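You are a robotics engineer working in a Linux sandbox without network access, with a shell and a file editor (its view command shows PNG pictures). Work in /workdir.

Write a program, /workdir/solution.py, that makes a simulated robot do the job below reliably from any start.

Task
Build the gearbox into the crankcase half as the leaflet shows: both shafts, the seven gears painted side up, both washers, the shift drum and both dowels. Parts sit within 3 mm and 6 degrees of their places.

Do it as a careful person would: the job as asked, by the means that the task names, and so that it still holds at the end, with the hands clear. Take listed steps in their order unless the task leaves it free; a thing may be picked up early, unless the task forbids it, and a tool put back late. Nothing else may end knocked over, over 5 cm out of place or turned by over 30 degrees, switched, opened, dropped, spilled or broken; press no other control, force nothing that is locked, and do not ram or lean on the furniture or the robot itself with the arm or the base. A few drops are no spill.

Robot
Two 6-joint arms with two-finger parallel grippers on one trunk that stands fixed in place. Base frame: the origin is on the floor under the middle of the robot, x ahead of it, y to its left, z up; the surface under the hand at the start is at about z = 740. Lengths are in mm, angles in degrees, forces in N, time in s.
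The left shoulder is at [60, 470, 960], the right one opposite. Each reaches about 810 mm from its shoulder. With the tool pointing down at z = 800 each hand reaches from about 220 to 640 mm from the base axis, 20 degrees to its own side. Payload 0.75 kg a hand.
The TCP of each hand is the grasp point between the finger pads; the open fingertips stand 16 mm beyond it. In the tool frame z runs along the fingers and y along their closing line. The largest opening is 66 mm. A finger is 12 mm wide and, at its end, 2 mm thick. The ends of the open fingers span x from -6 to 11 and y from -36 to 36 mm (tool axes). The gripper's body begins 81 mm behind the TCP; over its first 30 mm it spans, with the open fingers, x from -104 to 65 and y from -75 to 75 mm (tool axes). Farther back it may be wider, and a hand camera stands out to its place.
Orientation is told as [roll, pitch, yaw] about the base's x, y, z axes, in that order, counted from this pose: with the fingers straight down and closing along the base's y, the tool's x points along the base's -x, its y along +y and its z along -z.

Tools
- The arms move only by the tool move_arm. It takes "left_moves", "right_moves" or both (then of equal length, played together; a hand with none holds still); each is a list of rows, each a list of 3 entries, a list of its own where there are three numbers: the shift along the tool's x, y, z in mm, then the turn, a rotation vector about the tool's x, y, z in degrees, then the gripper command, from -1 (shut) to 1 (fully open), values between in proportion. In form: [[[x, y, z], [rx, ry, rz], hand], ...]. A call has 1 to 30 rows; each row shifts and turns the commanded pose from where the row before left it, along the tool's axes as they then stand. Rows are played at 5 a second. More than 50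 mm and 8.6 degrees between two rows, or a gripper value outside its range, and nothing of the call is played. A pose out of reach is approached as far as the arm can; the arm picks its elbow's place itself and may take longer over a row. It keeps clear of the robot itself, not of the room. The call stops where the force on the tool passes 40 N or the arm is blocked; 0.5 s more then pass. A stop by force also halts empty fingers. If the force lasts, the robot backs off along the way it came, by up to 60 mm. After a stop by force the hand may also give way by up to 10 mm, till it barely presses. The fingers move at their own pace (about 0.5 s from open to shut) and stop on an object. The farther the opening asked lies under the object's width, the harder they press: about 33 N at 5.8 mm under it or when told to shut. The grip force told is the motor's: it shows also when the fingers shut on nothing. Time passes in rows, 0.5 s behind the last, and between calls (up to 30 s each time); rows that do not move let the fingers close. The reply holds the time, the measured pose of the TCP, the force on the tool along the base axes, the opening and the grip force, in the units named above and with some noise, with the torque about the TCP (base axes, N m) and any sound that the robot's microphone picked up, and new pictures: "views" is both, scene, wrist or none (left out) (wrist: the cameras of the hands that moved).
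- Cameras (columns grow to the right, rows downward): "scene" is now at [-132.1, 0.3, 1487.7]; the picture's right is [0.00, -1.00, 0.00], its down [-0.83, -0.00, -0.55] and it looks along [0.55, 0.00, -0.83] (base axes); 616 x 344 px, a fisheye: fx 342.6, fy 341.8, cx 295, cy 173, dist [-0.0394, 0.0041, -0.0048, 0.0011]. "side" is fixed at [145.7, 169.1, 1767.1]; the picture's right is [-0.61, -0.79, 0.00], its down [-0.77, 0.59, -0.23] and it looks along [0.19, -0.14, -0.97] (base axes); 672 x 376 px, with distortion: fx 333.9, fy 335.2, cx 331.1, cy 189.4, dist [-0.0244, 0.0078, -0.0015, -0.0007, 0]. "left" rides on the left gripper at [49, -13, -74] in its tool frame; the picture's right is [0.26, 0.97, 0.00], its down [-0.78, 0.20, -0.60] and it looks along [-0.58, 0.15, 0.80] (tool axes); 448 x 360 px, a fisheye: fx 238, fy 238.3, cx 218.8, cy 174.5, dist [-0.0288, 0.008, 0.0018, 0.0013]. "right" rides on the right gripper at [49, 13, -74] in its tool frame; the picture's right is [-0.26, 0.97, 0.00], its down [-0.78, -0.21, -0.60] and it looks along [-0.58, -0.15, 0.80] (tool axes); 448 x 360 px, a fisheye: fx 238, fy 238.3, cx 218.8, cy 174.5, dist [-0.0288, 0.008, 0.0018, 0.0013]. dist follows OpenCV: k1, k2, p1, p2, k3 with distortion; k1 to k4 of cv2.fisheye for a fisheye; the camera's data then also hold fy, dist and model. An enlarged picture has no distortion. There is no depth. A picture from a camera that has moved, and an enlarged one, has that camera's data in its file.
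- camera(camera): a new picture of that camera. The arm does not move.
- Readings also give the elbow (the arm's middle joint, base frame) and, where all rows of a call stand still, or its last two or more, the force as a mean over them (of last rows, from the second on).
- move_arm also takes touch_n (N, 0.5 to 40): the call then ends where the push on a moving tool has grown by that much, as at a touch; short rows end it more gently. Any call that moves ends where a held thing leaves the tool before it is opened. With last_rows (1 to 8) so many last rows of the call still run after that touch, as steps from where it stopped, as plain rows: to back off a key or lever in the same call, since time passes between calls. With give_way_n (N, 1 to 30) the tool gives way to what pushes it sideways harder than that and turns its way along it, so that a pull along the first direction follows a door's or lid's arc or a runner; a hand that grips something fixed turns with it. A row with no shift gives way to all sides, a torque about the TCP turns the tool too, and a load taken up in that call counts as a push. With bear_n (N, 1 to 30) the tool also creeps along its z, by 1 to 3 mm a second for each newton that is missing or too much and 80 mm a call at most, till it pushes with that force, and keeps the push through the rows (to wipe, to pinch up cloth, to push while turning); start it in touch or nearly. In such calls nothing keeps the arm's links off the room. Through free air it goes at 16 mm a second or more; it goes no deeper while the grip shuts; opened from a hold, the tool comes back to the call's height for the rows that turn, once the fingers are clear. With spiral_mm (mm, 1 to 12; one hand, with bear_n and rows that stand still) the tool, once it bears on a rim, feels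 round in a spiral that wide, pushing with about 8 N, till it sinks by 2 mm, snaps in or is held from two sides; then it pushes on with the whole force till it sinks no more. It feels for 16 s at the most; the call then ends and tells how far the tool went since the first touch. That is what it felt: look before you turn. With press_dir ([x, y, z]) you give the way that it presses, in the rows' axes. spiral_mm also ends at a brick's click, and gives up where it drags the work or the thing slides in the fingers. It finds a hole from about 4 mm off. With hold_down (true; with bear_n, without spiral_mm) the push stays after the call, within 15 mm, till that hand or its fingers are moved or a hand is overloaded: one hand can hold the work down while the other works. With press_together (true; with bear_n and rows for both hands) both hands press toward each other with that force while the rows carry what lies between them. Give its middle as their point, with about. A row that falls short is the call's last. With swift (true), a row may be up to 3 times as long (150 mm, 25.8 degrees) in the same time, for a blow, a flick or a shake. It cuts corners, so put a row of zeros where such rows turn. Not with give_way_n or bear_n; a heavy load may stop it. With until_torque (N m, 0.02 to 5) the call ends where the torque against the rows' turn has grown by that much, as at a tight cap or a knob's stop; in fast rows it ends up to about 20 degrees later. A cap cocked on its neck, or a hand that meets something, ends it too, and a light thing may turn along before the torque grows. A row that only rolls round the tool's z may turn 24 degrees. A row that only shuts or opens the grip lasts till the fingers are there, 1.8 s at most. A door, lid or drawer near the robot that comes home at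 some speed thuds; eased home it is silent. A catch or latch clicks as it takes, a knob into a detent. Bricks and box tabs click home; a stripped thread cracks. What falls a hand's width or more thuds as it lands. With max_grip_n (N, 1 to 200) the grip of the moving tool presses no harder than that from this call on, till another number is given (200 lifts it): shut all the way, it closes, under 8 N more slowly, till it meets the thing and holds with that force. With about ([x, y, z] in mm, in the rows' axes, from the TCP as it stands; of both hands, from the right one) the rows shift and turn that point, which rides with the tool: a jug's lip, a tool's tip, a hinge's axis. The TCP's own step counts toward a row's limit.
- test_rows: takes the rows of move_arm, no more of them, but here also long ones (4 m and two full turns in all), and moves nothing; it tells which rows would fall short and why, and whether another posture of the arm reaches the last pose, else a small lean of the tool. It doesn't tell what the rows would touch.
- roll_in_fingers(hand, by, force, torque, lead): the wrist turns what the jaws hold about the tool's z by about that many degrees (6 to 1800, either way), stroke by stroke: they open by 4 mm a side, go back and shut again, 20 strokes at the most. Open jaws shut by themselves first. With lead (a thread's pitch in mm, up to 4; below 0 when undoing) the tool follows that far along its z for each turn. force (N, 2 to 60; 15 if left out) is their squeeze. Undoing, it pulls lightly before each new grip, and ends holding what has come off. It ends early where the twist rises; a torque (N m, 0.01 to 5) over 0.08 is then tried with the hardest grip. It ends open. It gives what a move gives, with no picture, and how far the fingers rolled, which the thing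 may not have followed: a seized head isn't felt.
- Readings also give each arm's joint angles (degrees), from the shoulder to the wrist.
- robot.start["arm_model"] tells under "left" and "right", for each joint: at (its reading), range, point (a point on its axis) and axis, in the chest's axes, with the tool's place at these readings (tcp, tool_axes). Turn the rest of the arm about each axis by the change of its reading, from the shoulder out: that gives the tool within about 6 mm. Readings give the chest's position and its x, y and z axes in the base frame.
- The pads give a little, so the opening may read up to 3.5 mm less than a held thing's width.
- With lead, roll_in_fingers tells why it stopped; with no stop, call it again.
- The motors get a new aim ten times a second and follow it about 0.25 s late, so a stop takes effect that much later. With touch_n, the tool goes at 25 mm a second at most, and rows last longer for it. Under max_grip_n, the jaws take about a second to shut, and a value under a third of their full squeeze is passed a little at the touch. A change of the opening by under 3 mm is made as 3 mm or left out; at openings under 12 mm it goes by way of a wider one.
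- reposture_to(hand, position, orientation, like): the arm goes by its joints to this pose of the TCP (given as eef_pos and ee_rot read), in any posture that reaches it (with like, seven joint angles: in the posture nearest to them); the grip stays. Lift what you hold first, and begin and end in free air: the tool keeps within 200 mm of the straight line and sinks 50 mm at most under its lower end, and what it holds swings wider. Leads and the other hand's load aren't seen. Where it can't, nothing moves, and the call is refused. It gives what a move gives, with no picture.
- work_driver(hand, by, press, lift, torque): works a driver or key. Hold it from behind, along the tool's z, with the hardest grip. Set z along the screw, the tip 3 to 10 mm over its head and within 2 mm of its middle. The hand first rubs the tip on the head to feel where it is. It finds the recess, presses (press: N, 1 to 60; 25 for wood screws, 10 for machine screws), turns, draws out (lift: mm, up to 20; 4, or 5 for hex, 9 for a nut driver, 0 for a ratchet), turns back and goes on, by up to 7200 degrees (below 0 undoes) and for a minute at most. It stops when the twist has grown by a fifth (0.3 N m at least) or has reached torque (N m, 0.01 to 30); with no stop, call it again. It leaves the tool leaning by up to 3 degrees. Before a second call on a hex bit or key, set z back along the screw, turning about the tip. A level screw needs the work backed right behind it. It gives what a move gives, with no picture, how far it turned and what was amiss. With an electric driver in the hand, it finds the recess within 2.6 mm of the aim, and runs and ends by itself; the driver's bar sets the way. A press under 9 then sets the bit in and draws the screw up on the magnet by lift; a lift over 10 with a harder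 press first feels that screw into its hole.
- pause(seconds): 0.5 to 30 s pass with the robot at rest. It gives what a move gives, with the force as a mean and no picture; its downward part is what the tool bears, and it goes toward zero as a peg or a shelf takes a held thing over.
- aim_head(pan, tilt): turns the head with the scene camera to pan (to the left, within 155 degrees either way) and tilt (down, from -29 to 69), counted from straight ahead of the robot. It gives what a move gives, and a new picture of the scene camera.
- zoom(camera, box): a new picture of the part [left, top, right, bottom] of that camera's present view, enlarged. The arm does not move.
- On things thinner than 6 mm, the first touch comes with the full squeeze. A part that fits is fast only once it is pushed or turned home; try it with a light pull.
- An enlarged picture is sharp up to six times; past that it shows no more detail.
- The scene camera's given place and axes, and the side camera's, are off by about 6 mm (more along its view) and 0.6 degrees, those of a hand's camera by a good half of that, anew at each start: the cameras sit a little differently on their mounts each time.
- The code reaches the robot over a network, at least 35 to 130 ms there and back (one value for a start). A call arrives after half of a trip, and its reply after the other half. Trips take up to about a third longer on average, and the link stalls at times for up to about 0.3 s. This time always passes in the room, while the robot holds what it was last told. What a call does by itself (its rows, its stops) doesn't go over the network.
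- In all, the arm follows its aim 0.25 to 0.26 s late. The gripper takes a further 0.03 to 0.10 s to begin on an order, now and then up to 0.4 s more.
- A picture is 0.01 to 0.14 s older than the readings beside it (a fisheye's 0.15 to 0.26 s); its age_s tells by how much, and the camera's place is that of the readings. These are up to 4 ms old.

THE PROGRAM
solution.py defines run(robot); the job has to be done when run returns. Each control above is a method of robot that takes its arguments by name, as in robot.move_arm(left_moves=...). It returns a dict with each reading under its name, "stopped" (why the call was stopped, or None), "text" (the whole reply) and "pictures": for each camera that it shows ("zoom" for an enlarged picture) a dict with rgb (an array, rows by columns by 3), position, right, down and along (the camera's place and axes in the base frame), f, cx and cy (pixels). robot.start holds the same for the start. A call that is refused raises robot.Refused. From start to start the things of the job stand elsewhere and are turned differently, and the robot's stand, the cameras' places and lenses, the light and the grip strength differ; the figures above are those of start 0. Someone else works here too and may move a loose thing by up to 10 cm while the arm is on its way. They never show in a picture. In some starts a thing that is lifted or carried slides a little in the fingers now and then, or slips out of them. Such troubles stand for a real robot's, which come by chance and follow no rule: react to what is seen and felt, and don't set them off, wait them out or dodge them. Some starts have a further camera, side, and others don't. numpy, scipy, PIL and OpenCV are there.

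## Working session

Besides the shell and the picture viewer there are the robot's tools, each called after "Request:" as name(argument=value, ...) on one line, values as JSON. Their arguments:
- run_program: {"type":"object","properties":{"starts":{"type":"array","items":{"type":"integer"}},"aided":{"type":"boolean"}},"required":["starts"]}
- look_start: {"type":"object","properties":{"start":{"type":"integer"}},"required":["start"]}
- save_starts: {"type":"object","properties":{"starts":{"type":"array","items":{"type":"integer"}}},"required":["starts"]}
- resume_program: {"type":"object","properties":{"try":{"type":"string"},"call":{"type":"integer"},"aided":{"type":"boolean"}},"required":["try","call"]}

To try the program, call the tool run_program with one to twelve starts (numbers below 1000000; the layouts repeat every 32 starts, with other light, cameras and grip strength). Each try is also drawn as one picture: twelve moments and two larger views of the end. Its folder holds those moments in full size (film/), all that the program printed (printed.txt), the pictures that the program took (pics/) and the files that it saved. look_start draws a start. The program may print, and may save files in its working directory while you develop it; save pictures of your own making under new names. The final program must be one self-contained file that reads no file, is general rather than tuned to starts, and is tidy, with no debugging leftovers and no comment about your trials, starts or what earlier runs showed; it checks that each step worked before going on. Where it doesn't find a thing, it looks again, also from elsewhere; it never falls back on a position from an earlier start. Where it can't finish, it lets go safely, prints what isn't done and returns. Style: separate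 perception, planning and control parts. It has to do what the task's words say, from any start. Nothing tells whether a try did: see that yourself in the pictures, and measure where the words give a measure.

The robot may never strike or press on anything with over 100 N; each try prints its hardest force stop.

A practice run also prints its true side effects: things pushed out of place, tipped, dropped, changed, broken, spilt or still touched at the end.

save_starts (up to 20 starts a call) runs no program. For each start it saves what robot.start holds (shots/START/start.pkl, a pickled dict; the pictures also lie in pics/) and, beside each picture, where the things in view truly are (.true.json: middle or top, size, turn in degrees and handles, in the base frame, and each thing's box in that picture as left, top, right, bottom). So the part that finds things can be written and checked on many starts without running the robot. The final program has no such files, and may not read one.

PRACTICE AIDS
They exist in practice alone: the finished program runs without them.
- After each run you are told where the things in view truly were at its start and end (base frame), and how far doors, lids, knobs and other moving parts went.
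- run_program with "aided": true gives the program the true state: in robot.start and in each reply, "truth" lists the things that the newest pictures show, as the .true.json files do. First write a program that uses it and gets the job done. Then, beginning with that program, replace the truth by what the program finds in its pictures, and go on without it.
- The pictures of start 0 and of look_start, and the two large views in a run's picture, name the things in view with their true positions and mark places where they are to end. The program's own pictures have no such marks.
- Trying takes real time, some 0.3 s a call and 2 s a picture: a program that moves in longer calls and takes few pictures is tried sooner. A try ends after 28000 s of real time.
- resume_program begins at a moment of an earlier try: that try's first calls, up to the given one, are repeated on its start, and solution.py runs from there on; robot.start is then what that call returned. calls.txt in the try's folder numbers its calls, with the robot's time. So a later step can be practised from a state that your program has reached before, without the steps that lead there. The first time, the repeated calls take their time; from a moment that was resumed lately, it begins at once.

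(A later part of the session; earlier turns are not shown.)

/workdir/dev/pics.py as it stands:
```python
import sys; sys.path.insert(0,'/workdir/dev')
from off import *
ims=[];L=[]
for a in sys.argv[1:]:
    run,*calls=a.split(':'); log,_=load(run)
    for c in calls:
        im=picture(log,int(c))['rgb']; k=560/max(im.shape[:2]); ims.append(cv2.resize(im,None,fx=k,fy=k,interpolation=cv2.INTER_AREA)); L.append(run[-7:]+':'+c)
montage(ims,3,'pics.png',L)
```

```bash
cd /workdir && awk '$1>=55 && $1<=175' runs/038_start277/trace.txt | grep -v "sighting" | cut -c1-175 | head -150
```

```text
  55     move 1 [  82.78 -189.19  809.11] miss [2.09 0.19 2.68] F [-9.  -3.2  1.4] lead [-0.24 -0.65 -0.31  0.09 -0.37 -0.28] w 31.0
  56     move 1 [  83.18 -189.7   807.4 ] miss [1.72 0.72 1.72] F [-12.   -4.3   1.3] lead [-0.2  -0.51 -0.68  0.11 -0.24 -0.2 ] w 31.0
  57     move 1 [  85.5  -188.64  807.9 ] miss [-0.59 -0.33 -0.48] F [-12.7  -6.3   1.7] lead [-0.07 -0.59 -0.29  0.07 -0.48 -0.01] w 31.0
  58     move 1 [  86.64 -188.63  805.79] miss [-1.75 -0.35 -1.88] F [2.9 1.2 4. ] lead [-0.06 -0.48  0.24  0.   -0.37 -0.12] w 31.0
  59     move 1 [  85.95 -188.76  804.27] miss [-1.12 -0.26 -1.86] F [7.1 1.5 0.5] lead [ 0.03 -1.64  0.52  0.15 -0.82 -0.07] w 31.0
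  60     move 1 [  85.26 -188.99  802.16] miss [-0.44 -0.01  0.24] F [ 8.1  3.5 -1.4] lead [ 0.01 -2.17  0.29  0.03 -0.47 -0.07] w 31.0
  60 at part -0.2 [-0.45 -0.01  0.24] [ 8.1  3.5 -1.4]
  61 gripped 16.0 [-0.38 -0.23  0.02] [ 7.2  3.2 -0.4]
  62     move 1 [  84.75 -188.63  805.19] miss [ 0.36 -0.2   3.19] F [ 0.4  1.3 -6.4] lead [-0.09 -3.41 -0.41 -0.05 -0.45 -0.03] w 16.0
  63     move 1 [  85.43 -188.72  808.58] miss [-0.64  0.04  2.61] F [-0.4 -0.8 -7.3] lead [-0.07 -3.48 -0.57  0.01 -0.2   0.04] w 16.0
  64     move 1 [  85.5  -188.25  810.98] miss [-0.14 -0.49  3.59] F [-2.1 -0.4 -8.2] lead [-0.1  -3.81 -0.36 -0.03 -0.63 -0.04] w 16.0
  65     move 1 [  86.2  -187.65  815.89] miss [-0.78 -0.64  1.1 ] F [-2.1 -0.1 -8. ] lead [-0.07 -3.57 -0.8  -0.08 -0.25 -0.01] w 16.0
  66     move 1 [  87.42 -187.37  821.39] miss [-1.93 -1.01 -1.94] F [ 1.9  1.8 -6.5] lead [-0.2  -3.43 -0.11 -0.07 -0.44 -0.14] w 16.0
  67     move 8 [  2.21   0.08 874.22] miss [-2.38 -0.25 -4.27] F [1.  1.  2.1] lead [ 0.13 -0.6  -0.11 -0.16 -0.26  0.02] w 16.0
  68 look right 229 287 [-1.54  0.36  0.1  -0.02 -0.59 -0.15]
  69 held main shaft 79 169 shift [ 8.73 -0.7  39.89] turn [-0.05  2.44  0.01] w 16.0
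  69 replanned 0.3 [-4.21 -3.1  40.65  1.86 -1.92  0.  ]
  70     move 1 [ -1.96  -0.77 889.74] miss [-1.48 -1.63  2.29] F [15.  12.2 -3.5] lead [ 0.15 -3.67  0.8  -0.14 -0.68  0.24] w 16.0
  71     move 1 [ -2.71  -1.91 888.01] miss [-0.69 -0.58  2.64] F [15.2 14.9 -2.9] lead [-0.06 -3.75  0.65 -0.25 -0.5   0.29] w 16.0
  72     move 1 [ -2.54  -2.79 888.  ] miss [ 0.12  1.28 -2.99] F [-7.1 -5.8 -0.9] lead [ 0.09 -1.12  0.66 -0.06 -1.08  0.26] w 16.0
  73     move 1 [ -1.73  -1.91 886.6 ] miss [-0.64  0.68 -1.6 ] F [-11.9 -11.6  -2.8] lead [ 0.23 -1.21  0.35 -0.21 -0.77  0.35] w 16.0
  74     move 1 [ -2.95  -1.99 884.6 ] miss [0.67 0.83 0.11] F [-7.2 -7.  -1.6] lead [ 0.14 -1.23  0.76 -0.15 -0.88  0.26] w 16.0
  75     move 1 [ -2.59  -1.84 884.38] miss [-0.09  0.16  0.43] F [14.9 14.9 -2.3] lead [-0.1  -3.77  0.86  0.09 -0.89  0.17] w 16.0
  76     move 1 [ -3.27  -2.95 881.78] miss [0.73 1.43 2.36] F [10.5 10.2 -1.2] lead [ 0.02 -2.46  0.05  0.12 -0.38  0.09] w 16.0
  77     move 1 [ -2.91  -2.23 884.88] miss [ 0.29  0.65 -0.51] F [-5.6 -6.3 -5.8] lead [ 0.1  -2.63  0.13  0.19 -0.74  0.06] w 16.0
  78     move 1 [ -2.61  -2.03 885.88] miss [ 0.09  0.54 -1.17] F [ 1.   1.  -1.8] lead [ 0.   -2.54  0.68  0.22 -1.19 -0.14] w 16.0
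  79     move 1 [ -2.61  -1.93 885.98] miss [ 0.25  0.58 -0.25] F [ 1.   0.9 -3.6] lead [ 0.03 -2.59  0.7   0.26 -1.33 -0.11] w 16.0
  80     move 1 [ -2.14   0.05 886.52] miss [-0.19 -1.37 -0.7 ] F [ 8.4  7.4 -1.1] lead [-0.01 -2.6   0.77 -0.04 -1.02 -0.12] w 16.0
  81     move 1 [ -1.25  -1.16 886.41] miss [-0.72 -0.33 -0.14] F [ 8.   7.3 -1.8] lead [-0.15 -2.54  0.36 -0.03 -0.45 -0.19] w 16.0
  82     move 1 [ -2.88  -2.64 883.4 ] miss [0.78 1.17 2.79] F [12.6 10.5 -0.9] lead [ 0.11 -2.55 -0.11  0.07 -0.32 -0.  ] w 16.0
  82 over mouth [ 0.26  1.02 -2.69]
  83     move 1 [ -3.89  -3.22 881.3 ] miss [ 0.25 -0.09 -5.54] F [-1.5 -1.2  0.1] lead [-0.04 -0.81  0.19  0.05 -0.58 -0.06] w 16.0
  84     move 1 [ -4.39  -3.72 879.3 ] miss [-0.06 -0.   -3.54] F [2.  1.5 1.9] lead [-0.01 -0.72  0.25  0.03 -0.5  -0.03] w 16.0
  85     move 1 [ -5.    -4.1  876.72] miss [ 0.24  0.06 -0.97] F [1.8 2.  1.5] lead [ 0.   -0.7   0.38 -0.08 -0.62  0.05] w 16.0
  85 entered 0 [2.85 2.85 4.03] [1.8 2.  1.5]
  86     move 1 [ -3.31  -2.68 876.39] miss [ 0.05  0.38 -3.68] F [-0.1 -1.2  1. ] lead [ 0.05 -1.02  0.14  0.12 -0.78 -0.13] w 16.0
  87     move 1 [ -4.89  -3.88 871.79] miss [1.66 1.28 0.61] F [-0.3 -0.4 -1. ] lead [-0.04 -1.02  0.12  0.06 -0.55 -0.12] w 16.0
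  88     move 1 [ -3.86  -3.32 870.49] miss [ 0.39  0.97 -2.71] F [-0.2 -0.6  1.1] lead [ 0.1  -0.94  0.04  0.02 -0.82 -0.  ] w 16.0
  89     move 1 [ -3.61  -3.05 868.89] miss [ 0.25  0.58 -2.4 ] F [4.8 4.3 0.4] lead [ 0.14 -0.8  -0.06 -0.07 -0.45  0.18] w 16.0
  90     move 1 [ -5.91  -4.64 863.18] miss [2.45 1.92 1.93] F [-4.6 -4.8 -0.4] lead [-0.   -0.72  0.12  0.06 -0.39 -0.1 ] w 16.0
  90 down -2.0 [3.25 3.18 1.95] [-4.6 -4.8 -0.4]
  92     move 5 [ -9.05  -6.97 917.54] miss [2.09 1.19 2.83] F [-1.   0.  -4.1] lead [-0.04 -2.94 -0.86 -0.03  0.36  0.17] w 23.0
  94 look right 318 357 [-0.8   0.49 -0.11 -0.1  -0.03 -0.06]
  95 seated main shaft 11 165 0.02 [-0.14 -0.11  0.51] [-0. -0.  1.]
  96     move 2 [-10.99  -8.65 942.27] miss [ 0.84  1.08 -1.15] F [-1.4 -1.5 -4.4] lead [ 0.02 -2.96 -0.16  0.04 -0.33  0.07] w 65.9
  97 TROUBLE main shaft it is not in its seat
  98     move 3 [ -26.48  -29.29 1018.95] miss [-1.65  0.24 -1.12] F [13.1 11.7  4. ] lead [ 0.3  -3.06  1.   -0.22 -0.92  0.06] w 65.9
  99 look right 322 323 [ 1.78 -0.64  0.72  0.11  0.35  0.07]
 100 inspected main shaft [  0.    0.  825.1] 0.22 [ -2.03  -1.97 827.85] [-0.51 -0.44  0.74]
 100 comb [-43.   -30.   785.33] 493 225
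 101     move 5 [-41.74 -51.77 923.04] miss [ 1.19  0.12 -2.06] F [2.8 2.2 4.8] lead [-0.11 -0.21 -0.27  0.26 -0.2  -0.26] w 65.9
 102 look right 411 458 [ 0.33  0.16 -0.05 -0.04 -0.01 -0.01]
 104     move 1 [ -28.43  -99.25 1009.35] miss [-1.64  0.36 -1.  ] F [11.   9.6  3.5] lead [-0.05 -2.53  0.44  0.02 -0.64 -0.05] w 65.9
 105 look right 389 410 [-0.79  0.39 -0.14 -0.02 -0.09 -0.04]
 106 inspected main shaft [ 16.77 -61.7  831.55] 0.27 [  6.27 -79.74 836.79] [-0.31 -0.22  0.92]
 107     move 1 [-36.5  -51.12 947.08] miss [ 0.09  1.14 -1.81] F [-7.3 -6.1  0.5] lead [ 0.23 -0.24 -0.56 -0.09 -0.53 -0.41] w 65.9
 108 look right 413 415 [ 1.04 -0.55  0.61  0.05  0.28  0.05]
 109 inspected main shaft [-19.45 -28.93 835.88] 0.39 [-26.54 -32.19 837.29] [-0.19 -0.3   0.93]
 110     move 3 [-25.45 -59.72 979.  ] miss [-0.12 -0.1   0.88] F [ 3.   2.8 -3. ] lead [-0.14 -2.69 -0.26  0.3  -0.38 -0.07] w 65.9
 111 look right 410 443 [-0.23 -0.01  0.44 -0.01  0.08 -0.02]
 112 inspected main shaft [-41.56 -22.01 839.01] 0.25 [-30.45 -25.58 837.96] [-0.05 -0.31  0.95]
 113     move 1 [-65.8  -31.   971.01] miss [-1.77 -0.72 -0.79] F [ 7.8 10.6  0.6] lead [ 0.21 -2.77  0.73 -0.2  -0.91  0.  ] w 65.9
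 114 look right 384 393 [1.38 0.   0.71 0.02 0.32 0.08]
 115 inspected main shaft [-41.59 -41.31 839.01] 0.31 [-31.83 -27.67 819.91] [ 0.6   0.55 -0.59]
 115 comb [ 60.19  40.   779.18] 136 91
 116     move 1 [ 32.09 -22.52 948.13] miss [-0.15 -1.26 -0.98] F [-8.3 -5.4 -0.8] lead [-0.26 -0.82  0.08  0.47 -0.32 -0.34] w 65.9
 117 look right 385 448 [ 0.57 -0.78 -0.67  0.31  0.1   0.01]
 119     move 1 [-43.77  11.13 917.  ] miss [-1.82  0.77  0.3 ] F [13.5 11.8  0.9] lead [ 0.33 -3.    0.5  -0.09 -0.67 -0.31] w 65.9
 120 look right 265 288 [-0.44  0.2   0.04 -0.06 -0.   -0.07]
 121 inspected main shaft [-47.37  46.45 790.62] 0.71 [-48.34  46.88 790.95] [ 0.18  0.98 -0.04]
 121 plan drag main shaft inf 0.2 [ 10.61 -10.61   0.  ] [ 0.11  0.13 -0.98]
 123     move 1 [-48.12  46.18 862.76] miss [ 0.17  1.17 -1.78] F [-11.3 -13.9  -1.2] lead [ 0.22 -0.24 -0.97 -0.12  0.07  0.26] w 0.0
 124 look right 203 263 [-0.49  0.62 -0.62 -0.11 -0.29 -0.12]
 125     move 1 [-46.63  47.72 834.52] miss [-1.86 -0.94 -3.9 ] F [2.8 3.  3.1] lead [ 0.18 -0.58  0.76 -0.02 -0.91  0.17] w 0.0
 126     move 1 [-46.6   48.3  832.01] miss [-1.35 -0.91 -2.32] F [8.3 7.4 1.7] lead [ 0.25 -1.83  1.08 -0.02 -1.06  0.22] w 0.0
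 127     move 1 [-48.11  48.02 831.03] miss [ 0.23 -0.55  0.03] F [ 2.9  2.6 -0.1] lead [ 0.2  -1.53  0.47 -0.1  -0.25  0.14] w 0.0
 128     move 1 [-48.87  47.41 826.45] miss [0.98 0.01 2.08] F [0.9 2.1 3.1] lead [-0.1  -0.49  0.13 -0.08 -0.31 -0.13] w 0.0
 129     move 1 [-48.43  47.98 822.84] miss [ 0.56 -0.57  1.1 ] F [-5.9 -8.2  2. ] lead [-0.14 -0.61 -0.15  0.02 -0.43 -0.18] w 0.0
 130     move 1 [-47.8   48.05 820.42] miss [-0.08 -0.65 -0.08] F [1.8 3.4 3.1] lead [-0.13 -0.67  0.54  0.13 -0.61 -0.21] w 0.0
 131     move 1 [-47.89  47.66 818.34] miss [-0.02 -0.25 -0.42] F [1.7 1.8 2.9] lead [-0.02 -0.71  0.73 -0.1  -0.91  0.  ] w 0.0
 132     move 1 [-48.46  47.55 816.04] miss [ 0.59 -0.14 -0.2 ] F [2.4 3.1 3.5] lead [-0.04 -0.49  0.27  0.02 -0.58 -0.08] w 0.0
 133     move 1 [-47.01  48.79 815.71] miss [-0.88 -1.4  -0.73] F [ 0.5 -0.5  2.7] lead [-0.11 -0.56  0.01  0.07 -0.25 -0.08] w 0.0
 133 on part [-0.99 -1.49  5.28] [ 0.5 -0.5  2.7]
 134 wiped [-32.07  37.3  814.49] [2.5 1.9 1.8]
 137     move 5 [-33.3   35.12 860.53] miss [0.2  0.2  2.04] F [ 2.5  1.4 -5.4] lead [ 0.01 -3.3  -0.07 -0.08 -0.41  0.14] w 0.0
 139     move 1 [-71.58   6.43 902.6 ] miss [-0.88  0.52 -0.19] F [10.3 14.2  0.6] lead [ 0.17 -2.54 -0.38  0.02  0.14  0.18] w 66.1
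 140 look right 345 428 [ 0.93 -0.87  0.07  0.28  0.23 -0.01]
 141 inspected main shaft [-37.73  36.27 790.95] 0.55 [-30.24  33.6  824.55] [ 0.42  0.7  -0.58]
 141 TROUBLE main shaft there is no way to take it
 141 comb [-63.    10.   779.58] 490 225
 142     move 1 [-117.2    31.95  959.51] miss [-1.42  0.11  1.52] F [ 1.7  2.3 -4.1] lead [ 0.27 -2.79 -0.56 -0.18  0.27 -0.01] w 66.1
 143 look right 285 285 [ 0.75 -0.54  0.64  0.03  0.21  0.09]
 145     move 1 [-70.34   0.54 944.6 ] miss [-0.07 -0.88  0.29] F [ 8.  10.6 -0.2] lead [-0.21 -2.73  0.23  0.21 -0.51  0.21] w 66.1
 146 look right 384 439 [-0.21  0.75  0.57 -0.14  0.04 -0.03]
 147 inspected main shaft [-46.17  38.37 790.77] 0.58 [-46.52  38.44 791.06] [ 0.03  1.   -0.03]
 147 plan clearing purple gear 81.6 0.2 [-130.   20.  740.]
 148     move 4 [-139.43   53.03  808.97] miss [-1.97 -0.4  -2.58] F [1.8 2.4 3.2] lead [ 0.05 -0.41  0.16  0.16 -0.26 -0.25] w 66.1
 149 look right 138 187 [ 0.72  0.38  0.61 -0.17  0.15  0.05]
 150 measure purple gear 68 84 112 128 0.79 [-142.07   52.58  739.83] [ 0. -0.  1.] moved [ 0.43  0.5  -0.28]
 151     move 1 [-140.74   53.01  785.82] miss [-0.59 -0.33 -1.03] F [2.4 2.3 3.1] lead [ 0.22 -0.39  0.09 -0.16 -0.17  0.48] w 55.1
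 152     move 1 [-141.32   53.09  766.02] miss [ 0.11 -0.29 -0.01] F [0.9 2.4 2.9] lead [ 0.12 -0.43  0.07 -0.13 -0.13  0.14] w 55.1
 153     move 1 [-141.27   53.26  761.22] miss [ 0.26 -0.19  0.8 ] F [-2.5 -5.5  2.9] lead [-0.1  -0.51 -0.41  0.01 -0.06 -0.06] w 55.1
 154     move 1 [-140.39   54.41  760.61] miss [-0.61 -1.33 -1.55] F [1.2 0.6 3.8] lead [-0.1  -0.29 -0.33 -0.    0.17 -0.06] w 55.1
 155     move 1 [-140.61   53.7   759.89] miss [-0.43 -0.69 -0.82] F [ 6.3 11.  -3.6] lead [-0.09 -2.68  0.56  0.13 -0.59  0.07] w 55.1
 155 at part 0.8 [-0.44 -0.65 -0.83] [ 6.3 11.  -3.6]
 156 gripped 39.4 [0.11 0.01 0.26] [ 6.8 11.5  0.5]
 157     move 6 [-128.62   21.37  779.8 ] miss [-0.34 -0.89  1.16] F [0.  2.5 1.8] lead [-0.09 -0.75  0.17  0.16 -0.03 -0.18] w 39.4
 157 replanned 0.2 [-0.16 -0.08 -0.25  0.17 -0.38 -0.  ]
 158     move 1 [-128.71   20.48  771.38] miss [-0.42 -0.04 -0.66] F [1.  1.8 1.7] lead [-0.03 -0.54  0.01  0.14  0.03 -0.27] w 39.4
 159     move 1 [-129.65   20.44  763.5 ] miss [0.49 0.   0.69] F [0.4 0.3 2.4] lead [ 0.13 -0.7   0.13  0.02 -0.15 -0.29] w 39.4
 160     move 1 [-130.22   19.92  759.99] miss [0.58 0.52 1.  ] F [-1.3 -0.9  2.5] lead [-0.01 -0.69 -0.37  0.18 -0.02 -0.2 ] w 39.4
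 161     move 1 [-129.64   21.    759.6 ] miss [-0.58 -1.08 -2.11] F [-1.4 -1.8  1. ] lead [ 0.05 -0.43 -0.39 -0.05  0.17 -0.08] w 39.4
 162     move 1 [-128.97   22.26  759.09] miss [-0.67 -1.26 -1.99] F [2.4 2.7 5.7] lead [ 0.01 -0.41 -0.19  0.12  0.06 -0.3 ] w 39.4
 163     move 1 [-128.72   22.34  758.8 ] miss [-0.3  -0.52 -1.82] F [ 3.1  6.3 13.4] lead [-0.04 -0.12  0.09  0.14  0.15 -0.28] w 39.4
 164     move 1 [-128.8    22.22  758.79] miss [0.08 0.12 0.01] F [4.4 5.9 0.4] lead [ 0.02 -1.62 -0.32  0.22  0.25 -0.25] w 39.4
 166     move 3 [-130.82   20.86  786.76] miss [1.81 1.38 4.48] F [ 2.   2.8 -5.4] lead [ 0.03 -2.95 -0.57  0.12  0.35  0.03] w 52.6
 167 plan clearing purple gear 81.6 0.3 [-130.   20.  740.]
 168     move 5 [-128.81   21.12  807.85] miss [-0.15 -0.64 -1.63] F [1.7 2.1 3.7] lead [ 0.   -0.46 -0.12 -0.01  0.23 -0.19] w 65.5
 169 look right 190 258 [ 0.37 -0.96  0.86 -0.02  0.2   0.18]
 170 measure purple gear 61 84 100 127 0.81 [-129.57   20.9   739.77] [-0. -0.  1.] moved [ 0.43  0.9  -0.23]
 171     move 1 [-128.58   21.15  785.83] miss [-0.25 -0.18 -1.22] F [-0.8 -0.9  3.2] lead [-0.11 -0.57  0.22 -0.02 -0.27 -0.12] w 54.5
 172     move 1 [-128.05   21.4   767.24] miss [-0.68 -0.31 -1.24] F [1.  1.9 3.5] lead [ 0.12 -0.43  0.08 -0.14  0.01  0.05] w 54.5
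 173     move 1 [-128.29   21.47  763.25] miss [-0.21 -0.14 -0.  ] F [1.9 3.3 3. ] lead [ 0.18 -0.51  0.11 -0.08  0.02 -0.19] w 54.5
 174     move 1 [-128.46   21.04  758.95] miss [-0.03  0.27  0.3 ] F [0.6 0.5 3.2] lead [ 0.06 -0.55  0.15  0.04 -0.13  0.02] w 54.5
 174 at part -0.0 [-0.02  0.31  0.04] [0.6 0.5 3.2]
 175 gripped 39.4 [-0.36  0.19  0.24] [-2.9 -2.8  6.3]
```

```bash
cd /workdir && n=$(grep -n "TROUBLE" runs/038_start278/trace.txt | head -30); echo "$n" | cut -c1-120
```

```text
101:  83 TROUBLE holding it does not find its way in
553: 519 TROUBLE holding it cannot be made out in the fingers
555: 520 TROUBLE holding it has shifted in the fingers
557: 522 TROUBLE main shaft's washer it has shifted in the fingers
632: 595 TROUBLE main shaft's washer it is nowhere to be seen
700: 661 TROUBLE countershaft's washer a pose was out of reach
722: 683 TROUBLE countershaft's washer a pose was out of reach
744: 706 TROUBLE countershaft's washer a pose was out of reach
766: 723 TROUBLE countershaft's washer it cannot be taken as planned
779: 739 TROUBLE countershaft's washer a pose was out of reach
801: 761 TROUBLE countershaft's washer a pose was out of reach
815: 772 TROUBLE countershaft's washer it is not where it was seen
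843: 796 TROUBLE countershaft's washer it is not where it was seen
```

```bash
cd /workdir && python3 dev/pics.py 038_start277:68:69:94:95:146:147 && ls runs/038_start277 | head -40 && grep -v -E " move |sighting| look " runs/038_start277/trace.txt | awk '$1>175' | cut -c1-150 | head -40
```

```text
calls.txt
film
film.png
log.pkl
pics
printed.txt
solution.py
trace.txt
 176 replanned 0.1 [ 0.24  0.11 -0.24 -0.05  0.1   0.  ]
 186 plan clearing purple gear 81.6 0.3 [-130.   20.  740.]
 189 measure purple gear 66 85 107 127 0.83 [-128.81   20.64  739.81] [ 0. -0.  1.] moved [ 1.19  0.64 -0.19]
 195 at part -0.1 [-0.85 -0.52  0.09] [-0.5 -1.4  2.8]
 196 gripped 39.4 [-0.65 -0.48  1.21] [-4.  -6.1  4.5]
 197 replanned 0.1 [ 0.69  0.32 -1.21  0.02 -0.03 -0.  ]
 207 plan clearing purple gear 81.6 0.3 [-130.   20.  740.]
 210 measure purple gear 61 85 107 128 0.81 [-128.7    20.74  739.79] [-0. -0.  1.] moved [ 1.3   0.74 -0.21]
 214 at part -0.6 [0.18 0.44 0.65] [-6.7 -9.5  2.7]
 215 gripped 39.4 [-0.03 -0.51  1.23] [-4.8 -6.6  3.7]
 216 replanned 0.1 [ 0.26  0.12 -1.24 -0.16  0.34  0.  ]
 227 plan clearing purple gear 81.6 0.3 [-130.   20.  740.]
 230 measure purple gear 72 84 108 127 0.82 [-128.37   21.27  739.81] [-0. -0.  1.] moved [ 1.63  1.27 -0.19]
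 235 at part -0.4 [-0.05 -0.18  0.43] [-0.9 -0.7  3.2]
 236 gripped 39.4 [-0.18 -0.07  0.54] [-2.4 -6.2  4.8]
 237 replanned 0.1 [ 0.18  0.08 -0.54 -0.01  0.02  0.  ]
 248 plan clearing purple gear 81.6 0.3 [-130.   20.  740.]
 251 measure purple gear 69 84 108 128 0.81 [-130.24   19.56  739.74] [ 0. -0.  1.] moved [-0.24 -0.44 -0.26]
 257 at part -0.3 [0.49 1.13 0.26] [-7.9 -9.9  3.5]
 258 gripped 39.4 [-0.23 -0.29  0.17] [-3.4 -4.8  4.8]
 259 replanned 0.1 [ 0.32  0.15 -0.17 -0.03  0.06  0.  ]
 274 plan clearing purple gear 81.6 0.3 [-130.   20.  740.]
 277 measure purple gear 68 85 103 128 0.81 [-127.31   22.49  739.6 ] [ 0. -0.  1.] moved [ 2.69  2.49 -0.4 ]
 283 at part -0.9 [-0.33 -0.64  0.93] [-0.4  0.2  4. ]
 284 gripped 39.4 [-0.61  0.05  1.21] [-3.7 -3.3  5.8]
 285 replanned 0.1 [ 0.49  0.23 -1.21  0.02 -0.04 -0.  ]
 296 plan clearing purple gear 81.6 0.3 [-130.   20.  740.]
 299 measure purple gear 60 84 104 127 0.81 [-129.39   20.49  739.62] [ 0. -0.  1.] moved [ 0.61  0.49 -0.38]
 303 at part 0.9 [ 0.27 -0.65 -0.87] [-3.3 -2.5  3. ]
 304 gripped 39.6 [ 0.16 -0.75 -0.57] [-5.2 -7.8  3.9]
 305 replanned 0.1 [ 0.09  0.04  0.56  0.03 -0.07 -0.  ]
 316 plan clearing purple gear 81.6 0.3 [-130.   20.  740.]
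 319 measure purple gear 65 84 108 127 0.81 [-129.61   20.33  739.49] [ 0. -0.  1.] moved [ 0.39  0.33 -0.51]
 324 at part 0.4 [-0.47 -0.69 -0.42] [1.6 2.8 3.1]
 325 gripped 39.8 [-0.61 -0.2   0.18] [1.4 0.9 7.9]
 326 replanned 0.2 [ 0.53  0.25 -0.18  0.11 -0.24 -0.  ]
 337 plan clearing purple gear 81.6 0.3 [-130.   20.  740.]
 340 measure purple gear 63 85 111 128 0.79 [-130.76   18.48  739.65] [ 0. -0.  1.] moved [-0.76 -1.52 -0.35]
 344 at part -0.8 [0.44 0.62 0.84] [-7.2 -9.3  3. ]
 345 gripped 39.8 [-0.28  0.13  0.85] [-7.2 -9.1  2.9]
```

View /workdir/view/pics.png

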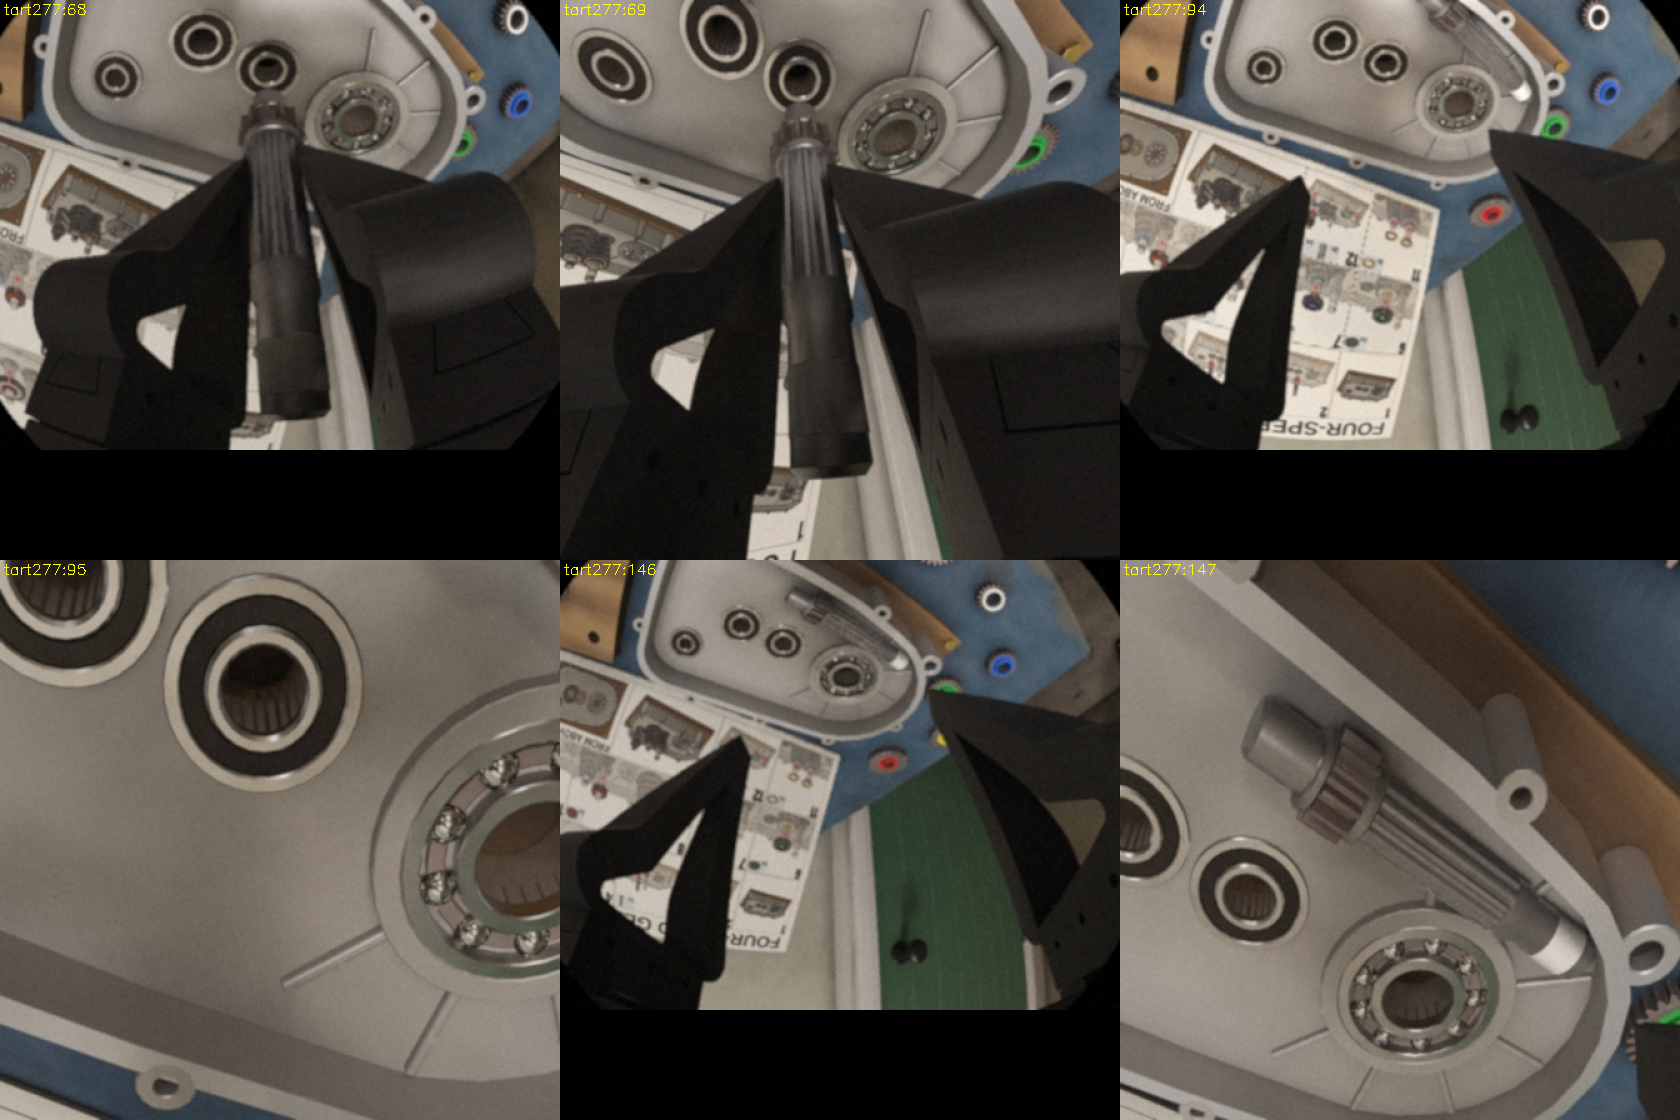

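```bash
cd /workdir && awk '$1>=478 && $1<=665' runs/038_start278/trace.txt | grep -v -E "sighting| look " | cut -c1-165 | awk 'NR<=48 || !/ move /' | head -110
```

```text
 479 held purple gear 88 127 shift [-2.27  0.31  0.34] turn [ 0.14 -2.05 -0.04] w 39.6
 479 replanned 1.0 [ 0.23 -0.09 -0.84 -1.32  0.78  0.  ]
 480     move 1 [ -0.16  -0.75 912.19] miss [0.13 0.29 1.63] F [-11.  -10.2  -1.5] lead [ 0.1  -0.5  -0.78  0.06  0.02  0.12] w 39.6
 481     move 1 [  1.55   0.32 910.99] miss [-1.08 -0.43 -1.8 ] F [-14.4 -13.   -2.8] lead [-0.   -0.69 -0.45  0.24 -0.35 -0.07] w 39.6
 482     move 1 [ -0.13   0.76 906.29] miss [ 0.6  -0.88  1.7 ] F [18.8 15.   0.1] lead [-0.06 -2.86 -0.56  0.24  0.01 -0.09] w 39.6
 483     move 1 [  0.24  -0.14 907.78] miss [ 0.24  0.05 -1.49] F [-9.6 -7.8 -4.1] lead [-0.23 -1.65 -0.57  0.32 -0.16 -0.2 ] w 39.6
 483 over mouth [ 0.39  0.19 -5.25]
 484     move 1 [  0.86   0.09 901.  ] miss [-1.37 -0.79 -3.2 ] F [-4.2 -3.1  0.3] lead [-0.03 -0.34 -0.66  0.18  0.11  0.05] w 39.6
 485     move 1 [  0.97   0.32 896.39] miss [-0.37 -0.43  1.16] F [-14.9 -13.2  -2.5] lead [-0.1  -0.56 -0.63  0.31 -0.08 -0.15] w 39.6
 485 entered 0 [-0.68 -0.53  6.16] [-14.9 -13.2  -2.5]
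 486     move 1 [  1.64   1.64 888.46] miss [-0.83 -1.44 -4.07] F [2.6 2.7 2.8] lead [-0.06 -0.64  0.34  0.05 -0.72  0.17] w 39.6
 487     move 1 [  0.81  -0.18 876.78] miss [-0.11  0.46 -0.29] F [3.5 2.9 2.7] lead [-0.16 -0.19 -0.78  0.17 -0.04  0.14] w 39.6
 488     move 1 [  0.88  -0.14 865.56] miss [-0.15 -0.09 -0.78] F [1.2 2.1 3.2] lead [-0.   -0.4  -0.25 -0.01 -0.39  0.13] w 39.6
 489     move 1 [  0.5   -0.02 853.13] miss [ 0.26 -0.21  0.45] F [3.4 1.2 2.9] lead [-0.01 -0.2  -0.79 -0.03  0.11  0.26] w 39.6
 490     move 1 [  0.53   0.48 849.11] miss [-0.08 -0.53 -0.86] F [2.8 2.7 3.9] lead [-0.05 -0.51  0.04  0.04 -0.59  0.2 ] w 39.6
 490 down 0.9 [-0.13 -0.58 -0.86] [2.8 2.7 3.9]
 491     move 1 [  0.23   1.17 850.02] miss [ 0.3  -0.69 -0.92] F [ 7.9  6.9 -0.6] lead [-0.13 -1.59 -0.81  0.19 -0.11  0.02] w 39.6
 493     move 6 [  0.22   1.65 918.54] miss [ 0.   -0.27  1.84] F [-14.3 -12.3  -3.3] lead [-0.07 -0.13 -1.83  0.13  0.8   0.46] w 46.7
 496 seated purple gear 60 63 0.45 [0.   0.15 0.04] [-0.  0.  1.]
 496 plan main shaft's washer right 0.6 1.4 lean 8 14 1 0.0 
 497     move 8 [-151.92 -222.38  801.48] miss [-2.75  0.97  0.79] F [1.5 0.3 3.4] lead [ 0.17 -0.47  0.18  0.07 -0.12  0.24] w 65.7
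 499 measure main shaft's washer 86 88 83 87 0.9 [-152.14 -229.06  745.78] [-0.14  0.34  0.93] moved [-0.91  0.62  0.88]
 500     move 1 [-155.61 -221.23  785.4 ] miss [-0.53  0.37 -0.62] F [1.4 0.7 3.7] lead [ 0.45 -0.21  0.03 -0.29 -0.1   0.61] w 41.7
 501     move 1 [-156.   -220.08  781.03] miss [ 0.25 -0.65 -0.24] F [1.9 1.2 3.9] lead [ 0.08 -0.18 -0.09  0.31  0.04 -0.16] w 41.7
 502     move 1 [-155.65 -220.98  769.93] miss [-0.28  0.19 -0.59] F [-0.2  1.7  4. ] lead [-0.1  -0.1  -0.09  0.34 -0.    0.15] w 41.7
 503     move 1 [-156.46 -221.65  766.74] miss [0.66 0.94 0.69] F [-4.7 -3.4  3.7] lead [ 0.27 -0.31 -0.29  0.12 -0.31  0.14] w 41.7
 504     move 1 [-156.25 -221.05  764.25] miss [ 0.51  0.38 -0.02] F [-4.1 -4.   3.3] lead [ 0.19 -0.22 -0.56  0.13 -0.18  0.23] w 41.7
 505     move 1 [-156.12 -220.88  761.46] miss [0.42 0.23 0.29] F [-6.1 -3.5  3.5] lead [ 0.02 -0.25 -0.59  0.19 -0.03  0.07] w 41.7
 506     move 1 [-156.12 -220.96  759.66] miss [ 0.44  0.33 -0.71] F [-5.3 -2.8  3.6] lead [ 0.   -0.14 -0.54  0.07 -0.29  0.2 ] w 41.7
 507     move 1 [-155.91 -221.17  757.96] miss [0.26 0.56 0.1 ] F [-7.6 -4.6  3.2] lead [ 0.09 -0.18 -0.59  0.22 -0.05  0.14] w 41.6
 508     move 1 [-155.9  -221.25  757.98] miss [-0.01  0.08 -0.01] F [-1.4 -0.6 -1.8] lead [ 0.12 -1.04 -0.26  0.19  0.1   0.36] w 41.9
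 508 at part -4.1 [0.28 0.63 4.09] [-1.4 -0.6 -1.8]
 509 gripped 25.4 [0.1  1.39 4.29] [2.9 3.  0.4]
 511     move 12 [  1.7    1.69 920.73] miss [ 0.2  -0.1  -0.59] F [-14.  -13.5  -2. ] lead [ 0.17 -0.66 -0.36  0.08 -0.28  0.34] w 25.4
 513 held main shaft's washer 21 77 shift [-2.08 -2.39  1.22] turn [ 0.55  4.52 -0.14] w 25.4
 514     move 1 [  1.39   1.77 919.65] miss [ 0.51 -0.18  0.5 ] F [16.6 15.4  1.3] lead [ 0.13 -3.01  0.21 -0.13 -0.53  0.47] w 25.4
 516 held main shaft's washer 19 81 shift [-1.33 -0.63 -1.73] turn [ 0.05  4.42 -0.01] w 25.4
 517     move 2 [  0.8    1.95 935.46] miss [ 1.1  -0.35 -3.31] F [-4.9 -5.4 -4.7] lead [ 0.04 -2.79  0.46 -0.03 -0.92  0.38] w 25.4
 519 held main shaft's washer 20 81 shift [-0.17  0.48 -3.41] turn [-0.1  -0.67  0.03] w 25.4
 519 TROUBLE holding it cannot be made out in the fingers
 520     move 10 [-149.94  -23.94  777.46] miss [-0.37  1.35 -1.42] F [1.5 1.6 3. ] lead [ 0.08 -0.06 -0.23  0.02 -0.29  0.37] w 1.0
 520 TROUBLE holding it has shifted in the fingers
 521     move 8 [-150.08  -25.04  861.3 ] miss [0.15 1.1  1.56] F [-1.8 -1.4 -5.4] lead [ 0.09 -2.4  -0.54 -0.14 -0.14  0.26] w 1.0
 522 TROUBLE main shaft's washer it has shifted in the fingers
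 522 comb [-133.    -60.    759.28] 406 225
 523     move 1 [-123.67  -83.03  950.66] miss [0.72 0.47 1.72] F [-0.4  0.7 -5.1] lead [-0.14 -2.2  -1.03  0.06  0.43  0.16] w 66.0
 526     move 2 [-148.78  -77.44  887.07] miss [-0.54  0.52  3.55] F [3.  2.1 2.6] lead [ 0.01 -0.88  0.17  0.46 -0.54 -0.24] w 66.0
 528 inspected main shaft's washer [-150.82  -27.9   753.7 ] 0.0 [-150.82  -27.9   753.7 ] [ 0.82 -0.57 -0.  ]
 528 comb [-120.75   68.    758.38] 52 40
 534 inspected main shaft's washer [-151.43  -32.91  753.69] 0.0 [-151.43  -32.91  753.69] [-0.79  0.61 -0.1 ]
 534 comb [-208.  -117.5  752. ] 14 8
 537 comb [-210.5   72.5  752. ] 6 4
 547 comb [103.54 -51.35 754.56] 275 104
 552 comb [ 77.   109.   762.45] 139 40
 558 comb [ -97.06 -308.12  752.  ] 106 32
 564 comb [  95.52 -239.26  752.  ] 80 27
 567 comb [-133.   -260.    752.74] 2569 225
 570 comb [-133.    -40.    759.18] 2190 225
 573 comb [-133.    200.    752.17] 1782 225
 576 comb [ 57.    90.   775.26] 1411 225
 580 comb [  77.   -210.    761.34] 966 225
 583 comb [ 91.72 -72.36 765.01] 637 178
 586 comb [156.61 246.99 752.  ] 426 153
 592 comb [-129.09   80.43  755.83] 248 46
 595 TROUBLE main shaft's washer it is nowhere to be seen
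 595 comb [-133.    -60.    759.28] 406 225
 598 comb [-55.86  18.21 795.21] 55 28
 604 inspected main shaft's washer [-151.95  -27.39  753.73] 0.78 [-150.54  -30.28  753.66] [-0.83  0.56  0.01]
 604 plan main shaft's washer right 0.0 2.7 lean 0 14 1 0.0 
 610 measure main shaft's washer 85 85 72 86 0.9 [-150.6  -141.95  740.43] [ 0. -0.  1.] moved [-0.3   0.76  0.37]
 621 at part -0.4 [-1.34 -1.83  0.38] [-3.3 -2.1  0.5]
 622 gripped 26.0 [-1.54 -2.03  0.28] [-2.7 -2.3 -0.1]
 626 held main shaft's washer 74 82 shift [ 1.05  0.09 -0.45] turn [ 0.01 -0.34  0.  ] w 26.0
 626 replanned 3.0 [ 2.86  3.13  4.14 -0.26  0.27  0.  ]
 633 over mouth [-0.47 -0.76 -4.4 ]
 637 entered 0 [-1.46 -1.97 14.93] [-11.4 -10.1  -0.9]
 640 down 1.2 [-1.11 -1.64 -1.18] [15.4 14.3  2.6]
 645 seated main shaft's washer 44 44 0.52 [-0.16 -0.02  0.77] [-0.01 -0.    1.  ]
 645 plan countershaft's washer right 1.7 3.3 lean 40 43 1 0.0 
 648 measure countershaft's washer 44 62 42 63 0.81 [-151.85  -28.9   753.34] [ 0.77 -0.55  0.32] moved [-2.14  1.94 -0.31]
 652 measure countershaft's washer 26 67 42 47 0.82 [-149.93  -30.62  753.76] [-0.82  0.57  0.01] moved [ 1.92 -1.71  0.43]
 656 measure countershaft's washer 45 61 42 62 0.79 [-151.94  -28.8   753.45] [ 0.76 -0.56  0.32] moved [-2.01  1.82 -0.32]
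 659 REFUSED reposture_to it found no way there; nothing moved
 661 TROUBLE countershaft's washer a pose was out of reach
 661 comb [-133.    -50.    759.18] 366 225
```

```bash
cd /workdir && cat src/32_partfit.py && cat dev/fits.py dev/off.py | head -80
```

```text
def visible_edges(shape, view, pose):
    edges = shape.edges(pose.local(view.pose.p), view.scale(pose.p)).placed(pose)
    return edges[view.sees(edges.points)]


def part_prior(pose, pivot, axes, shifts, tilts):
    """Information about a part's pose: spreads along and about these axes, round a pivot."""
    lever = pivot - pose.p
    carry = np.eye(6)
    carry[:3, 3:] = np.cross(np.eye(3), lever).T * RAD
    own = np.kron(np.eye(2), axes.T) @ carry
    spin = np.concatenate([np.zeros(3), pose.axis])
    return own.T @ stiffness(*shifts, *tilts) @ own + np.outer(spin, spin) * 4


def fit_part(views, shape, guess, prior, reaches=(4, 3, 2, 1.5, 1.5)):
    return align(views, lambda view, pose: visible_edges(shape, view, pose), guess, prior, reaches)


def likely_poses(view, shape, poses, spacing, count):
    """Those of these poses, which must differ little as seen from the camera, that look best."""
    places, turns = np.array([pose.p for pose in poses]), np.array([pose.R for pose in poses])
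    centre = poses[norm(places - places.mean(0), axis=1).argmin()]
    edges = shape.edges(centre.local(view.pose.p), view.scale(centre.p))
    normal = view.normals(edges.placed(centre))[1]
    points = edges.points @ turns.transpose(0, 2, 1) + places[:, None]
    blur = float(np.clip(round(view.scale(centre.p) * spacing * 0.7), 1, 9))
    seen = view.sees(centre.apply(edges.points))
    scores = (view.agreement(view.project(points), normal, edges.contrast, blur) * seen).sum(1)
    ends = np.hstack([places, places + turns[:, :, 2] * shape.length])
    return [poses[k] for k in distinct_best(scores, ends, 3 * spacing, count)]


def lies(shape, pose):
    """Whether the part is on its side. A washer is too thin to have one."""
    return abs(pose.axis[2]) < (0.3 if shape.slender else 0.1) and shape is not WASHER


def measure_resting(views, shape, guess, span):
    """The pose of a part that rests within `span` of the guess, at about its height and tilt."""
    level, on_mat = abs(guess.axis[2]) > 0.999, guess.apply(shape.hull)[:, 2].min() < MAT_Z + 2
    tilt = 0.3 if level and on_mat else 1.5 if level or shape.length > 50 else 4
    lift = 0.5 if level and on_mat else 1.0 if level or on_mat else 2.5
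    if lies(shape, guess):
        tilt, lift = (0.1, 0.05) if on_mat else (0.5, 0.2)
    spacing = max(0.7, span / 16)
    shifts = np.arange(-round(span / spacing), round(span / spacing) + 1) * spacing
    poses = [guess.shifted(shift) for shift in grid(shifts, shifts, [0])]
    fits = []
    for pose in likely_poses(views[0], shape, poses, spacing, 3):
        prior = part_prior(pose, pose.apply(shape.middle), np.eye(3), (5, 5, lift), (tilt, tilt, 5))
        fits.append(fit_part(views, shape, pose, prior))
    return max(fits, key=lambda fit: fit.share)


def measure_seated(views, shape, seat):
    """The pose of a part in or on this seat. It may have stuck on its way down."""
    fits = []
    poses = [seat.pose.raised(height) for height in np.arange(-2, seat.depth + 3)]
    for pose in [seat.pose] + likely_poses(views[0], shape, poses, 1.0, 2):
        prior = part_prior(pose, pose.p, np.eye(3), (0.7, 0.7, 2), (1, 1, 5))
        fits.append(fit_part(views, shape, pose, prior))
    return max(fits, key=lambda fit: fit.share + 0.1 * (fit is fits[0]))


def slid_poses(view, shape, tool, guess, slack, swings=(0,)):
    """The likely poses of a held part that may have slid by the slack and turned by one of the swings."""
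    steps, grip = np.linspace(-1, 1, 11), Pose(tool.apply(PINCH), tool.R)
    lever = max(shape.length / 2, shape.radius)
    changes = grid(steps * slack, [0], steps * slack, steps[::2] * min(slack / lever / RAD, 6))
    held, likely = grip.inverse() @ guess, [guess]
    for swung in swings:
        poses = [grip @ Pose(change[:3], about_y(swung + change[3])) @ held for change in changes]
        likely += likely_poses(view, shape, poses, slack / 5, 3 if swung == 0 else 1)
    return likely


def measure_held(view, shape, tool, guess, starts):
    """The pose of a part between the fingers, fitted from these starts. The nearer the guess, the likelier."""
    def worth(fit):
        moved = norm(fit.pose.apply(shape.hull) - guess.apply(shape.hull), axis=1).max()
        return fit.evidence - min(8, (moved / 2) ** 2) - angle_between(fit.pose.axis, guess.axis) / 4

    priors = [part_prior(pose, tool.apply(PINCH), tool.R, (2, 0.8, 2), (0.5, 3, 0.5)) for pose in starts]
    return max((fit_part([view], shape, pose, prior) for pose, prior in zip(starts, priors)), key=worth)

import sys; sys.path.insert(0,'/workdir/dev')
from off import *
# usage: fits.py pattern run[:lo:hi] ...
pat=sys.argv[1]; ims=[];labs=[]
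for spec in sys.argv[2:]:
    run,*rg=spec.split(':'); lo,hi=(int(rg[0]),int(rg[1])) if rg else (0,10**9)
    log,notes=load('/workdir/runs/'+run)
    for n in notes:
        if n[1]=='fit' and lo<=n[0]<=hi and re.search(pat,n[2]):
            p=picture(log,n[0]); im=p['rgb'].copy()
            s=320/max(im.shape[:2]); im=cv2.resize(im,None,fx=s,fy=s,interpolation=cv2.INTER_AREA)
            im=np.clip(im*(170/max(np.percentile(im.mean(2),97),90)),0,255).astype(np.uint8)
            for x,y in n[-1]: cv2.circle(im,(int(round((x+.5)*s-.5)),int(round((y+.5)*s-.5))),1,(255,0,255),-1)
            ims.append(im); labs.append(f'{run[9:]}:{n[0]} {n[2]}')
montage(ims[:24],6 if len(ims)>12 else 4,'fits.png',labs[:24]); print(len(ims))
"""offline helpers"""
import glob,pickle,os,re,sys,json
import numpy as np, cv2
np.set_printoptions(linewidth=200,suppress=True,precision=2)
def source(pat='src/*.py'): return ''.join(open(f).read() for f in sorted(glob.glob('/workdir/'+pat)))
class Pic(dict):
    def __missing__(s,k):
        if k=='rgb': return cv2.imread(s['file'])[:,:,::-1].copy()
        raise KeyError(k)
def load(run):
    d=glob.glob(f'/workdir/runs/{run}*')[0] if not os.path.isdir(run) else run
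    log,notes=pickle.load(open(d+'/log.pkl','rb'))
    files={}
    for f in sorted(glob.glob(d+'/pics/*.png'),key=lambda f:int(os.path.basename(f).split('_')[0])):
        files.setdefault(os.path.basename(f)[:-4].split('_')[1],[]).append(f)
    for n,k,r in log:
        for name in list(r.get('pictures',{})):
            r['pictures'][name]=Pic(r['pictures'][name],file=files[name].pop(0) if files.get(name) else None)
    return log,notes
def picture(log,i): return list(log[i][2]['pictures'].values())[0]
def montage(ims,cols,out,labels=None):
    H=max(i.shape[0] for i in ims);W=max(i.shape[1] for i in ims); rows=(len(ims)+cols-1)//cols
    M=np.zeros((rows*H,cols*W,3),np.uint8)
    for k,i in enumerate(ims):
        i=np.ascontiguousarray(i)
        if labels is not None: cv2.putText(i,str(labels[k]),(3,14),0,0.5,(255,255,0),1)
        M[k//cols*H:k//cols*H+i.shape[0],k%cols*W:k%cols*W+i.shape[1]]=i
    cv2.imwrite('/workdir/view/'+out,M[:,:,::-1])
```

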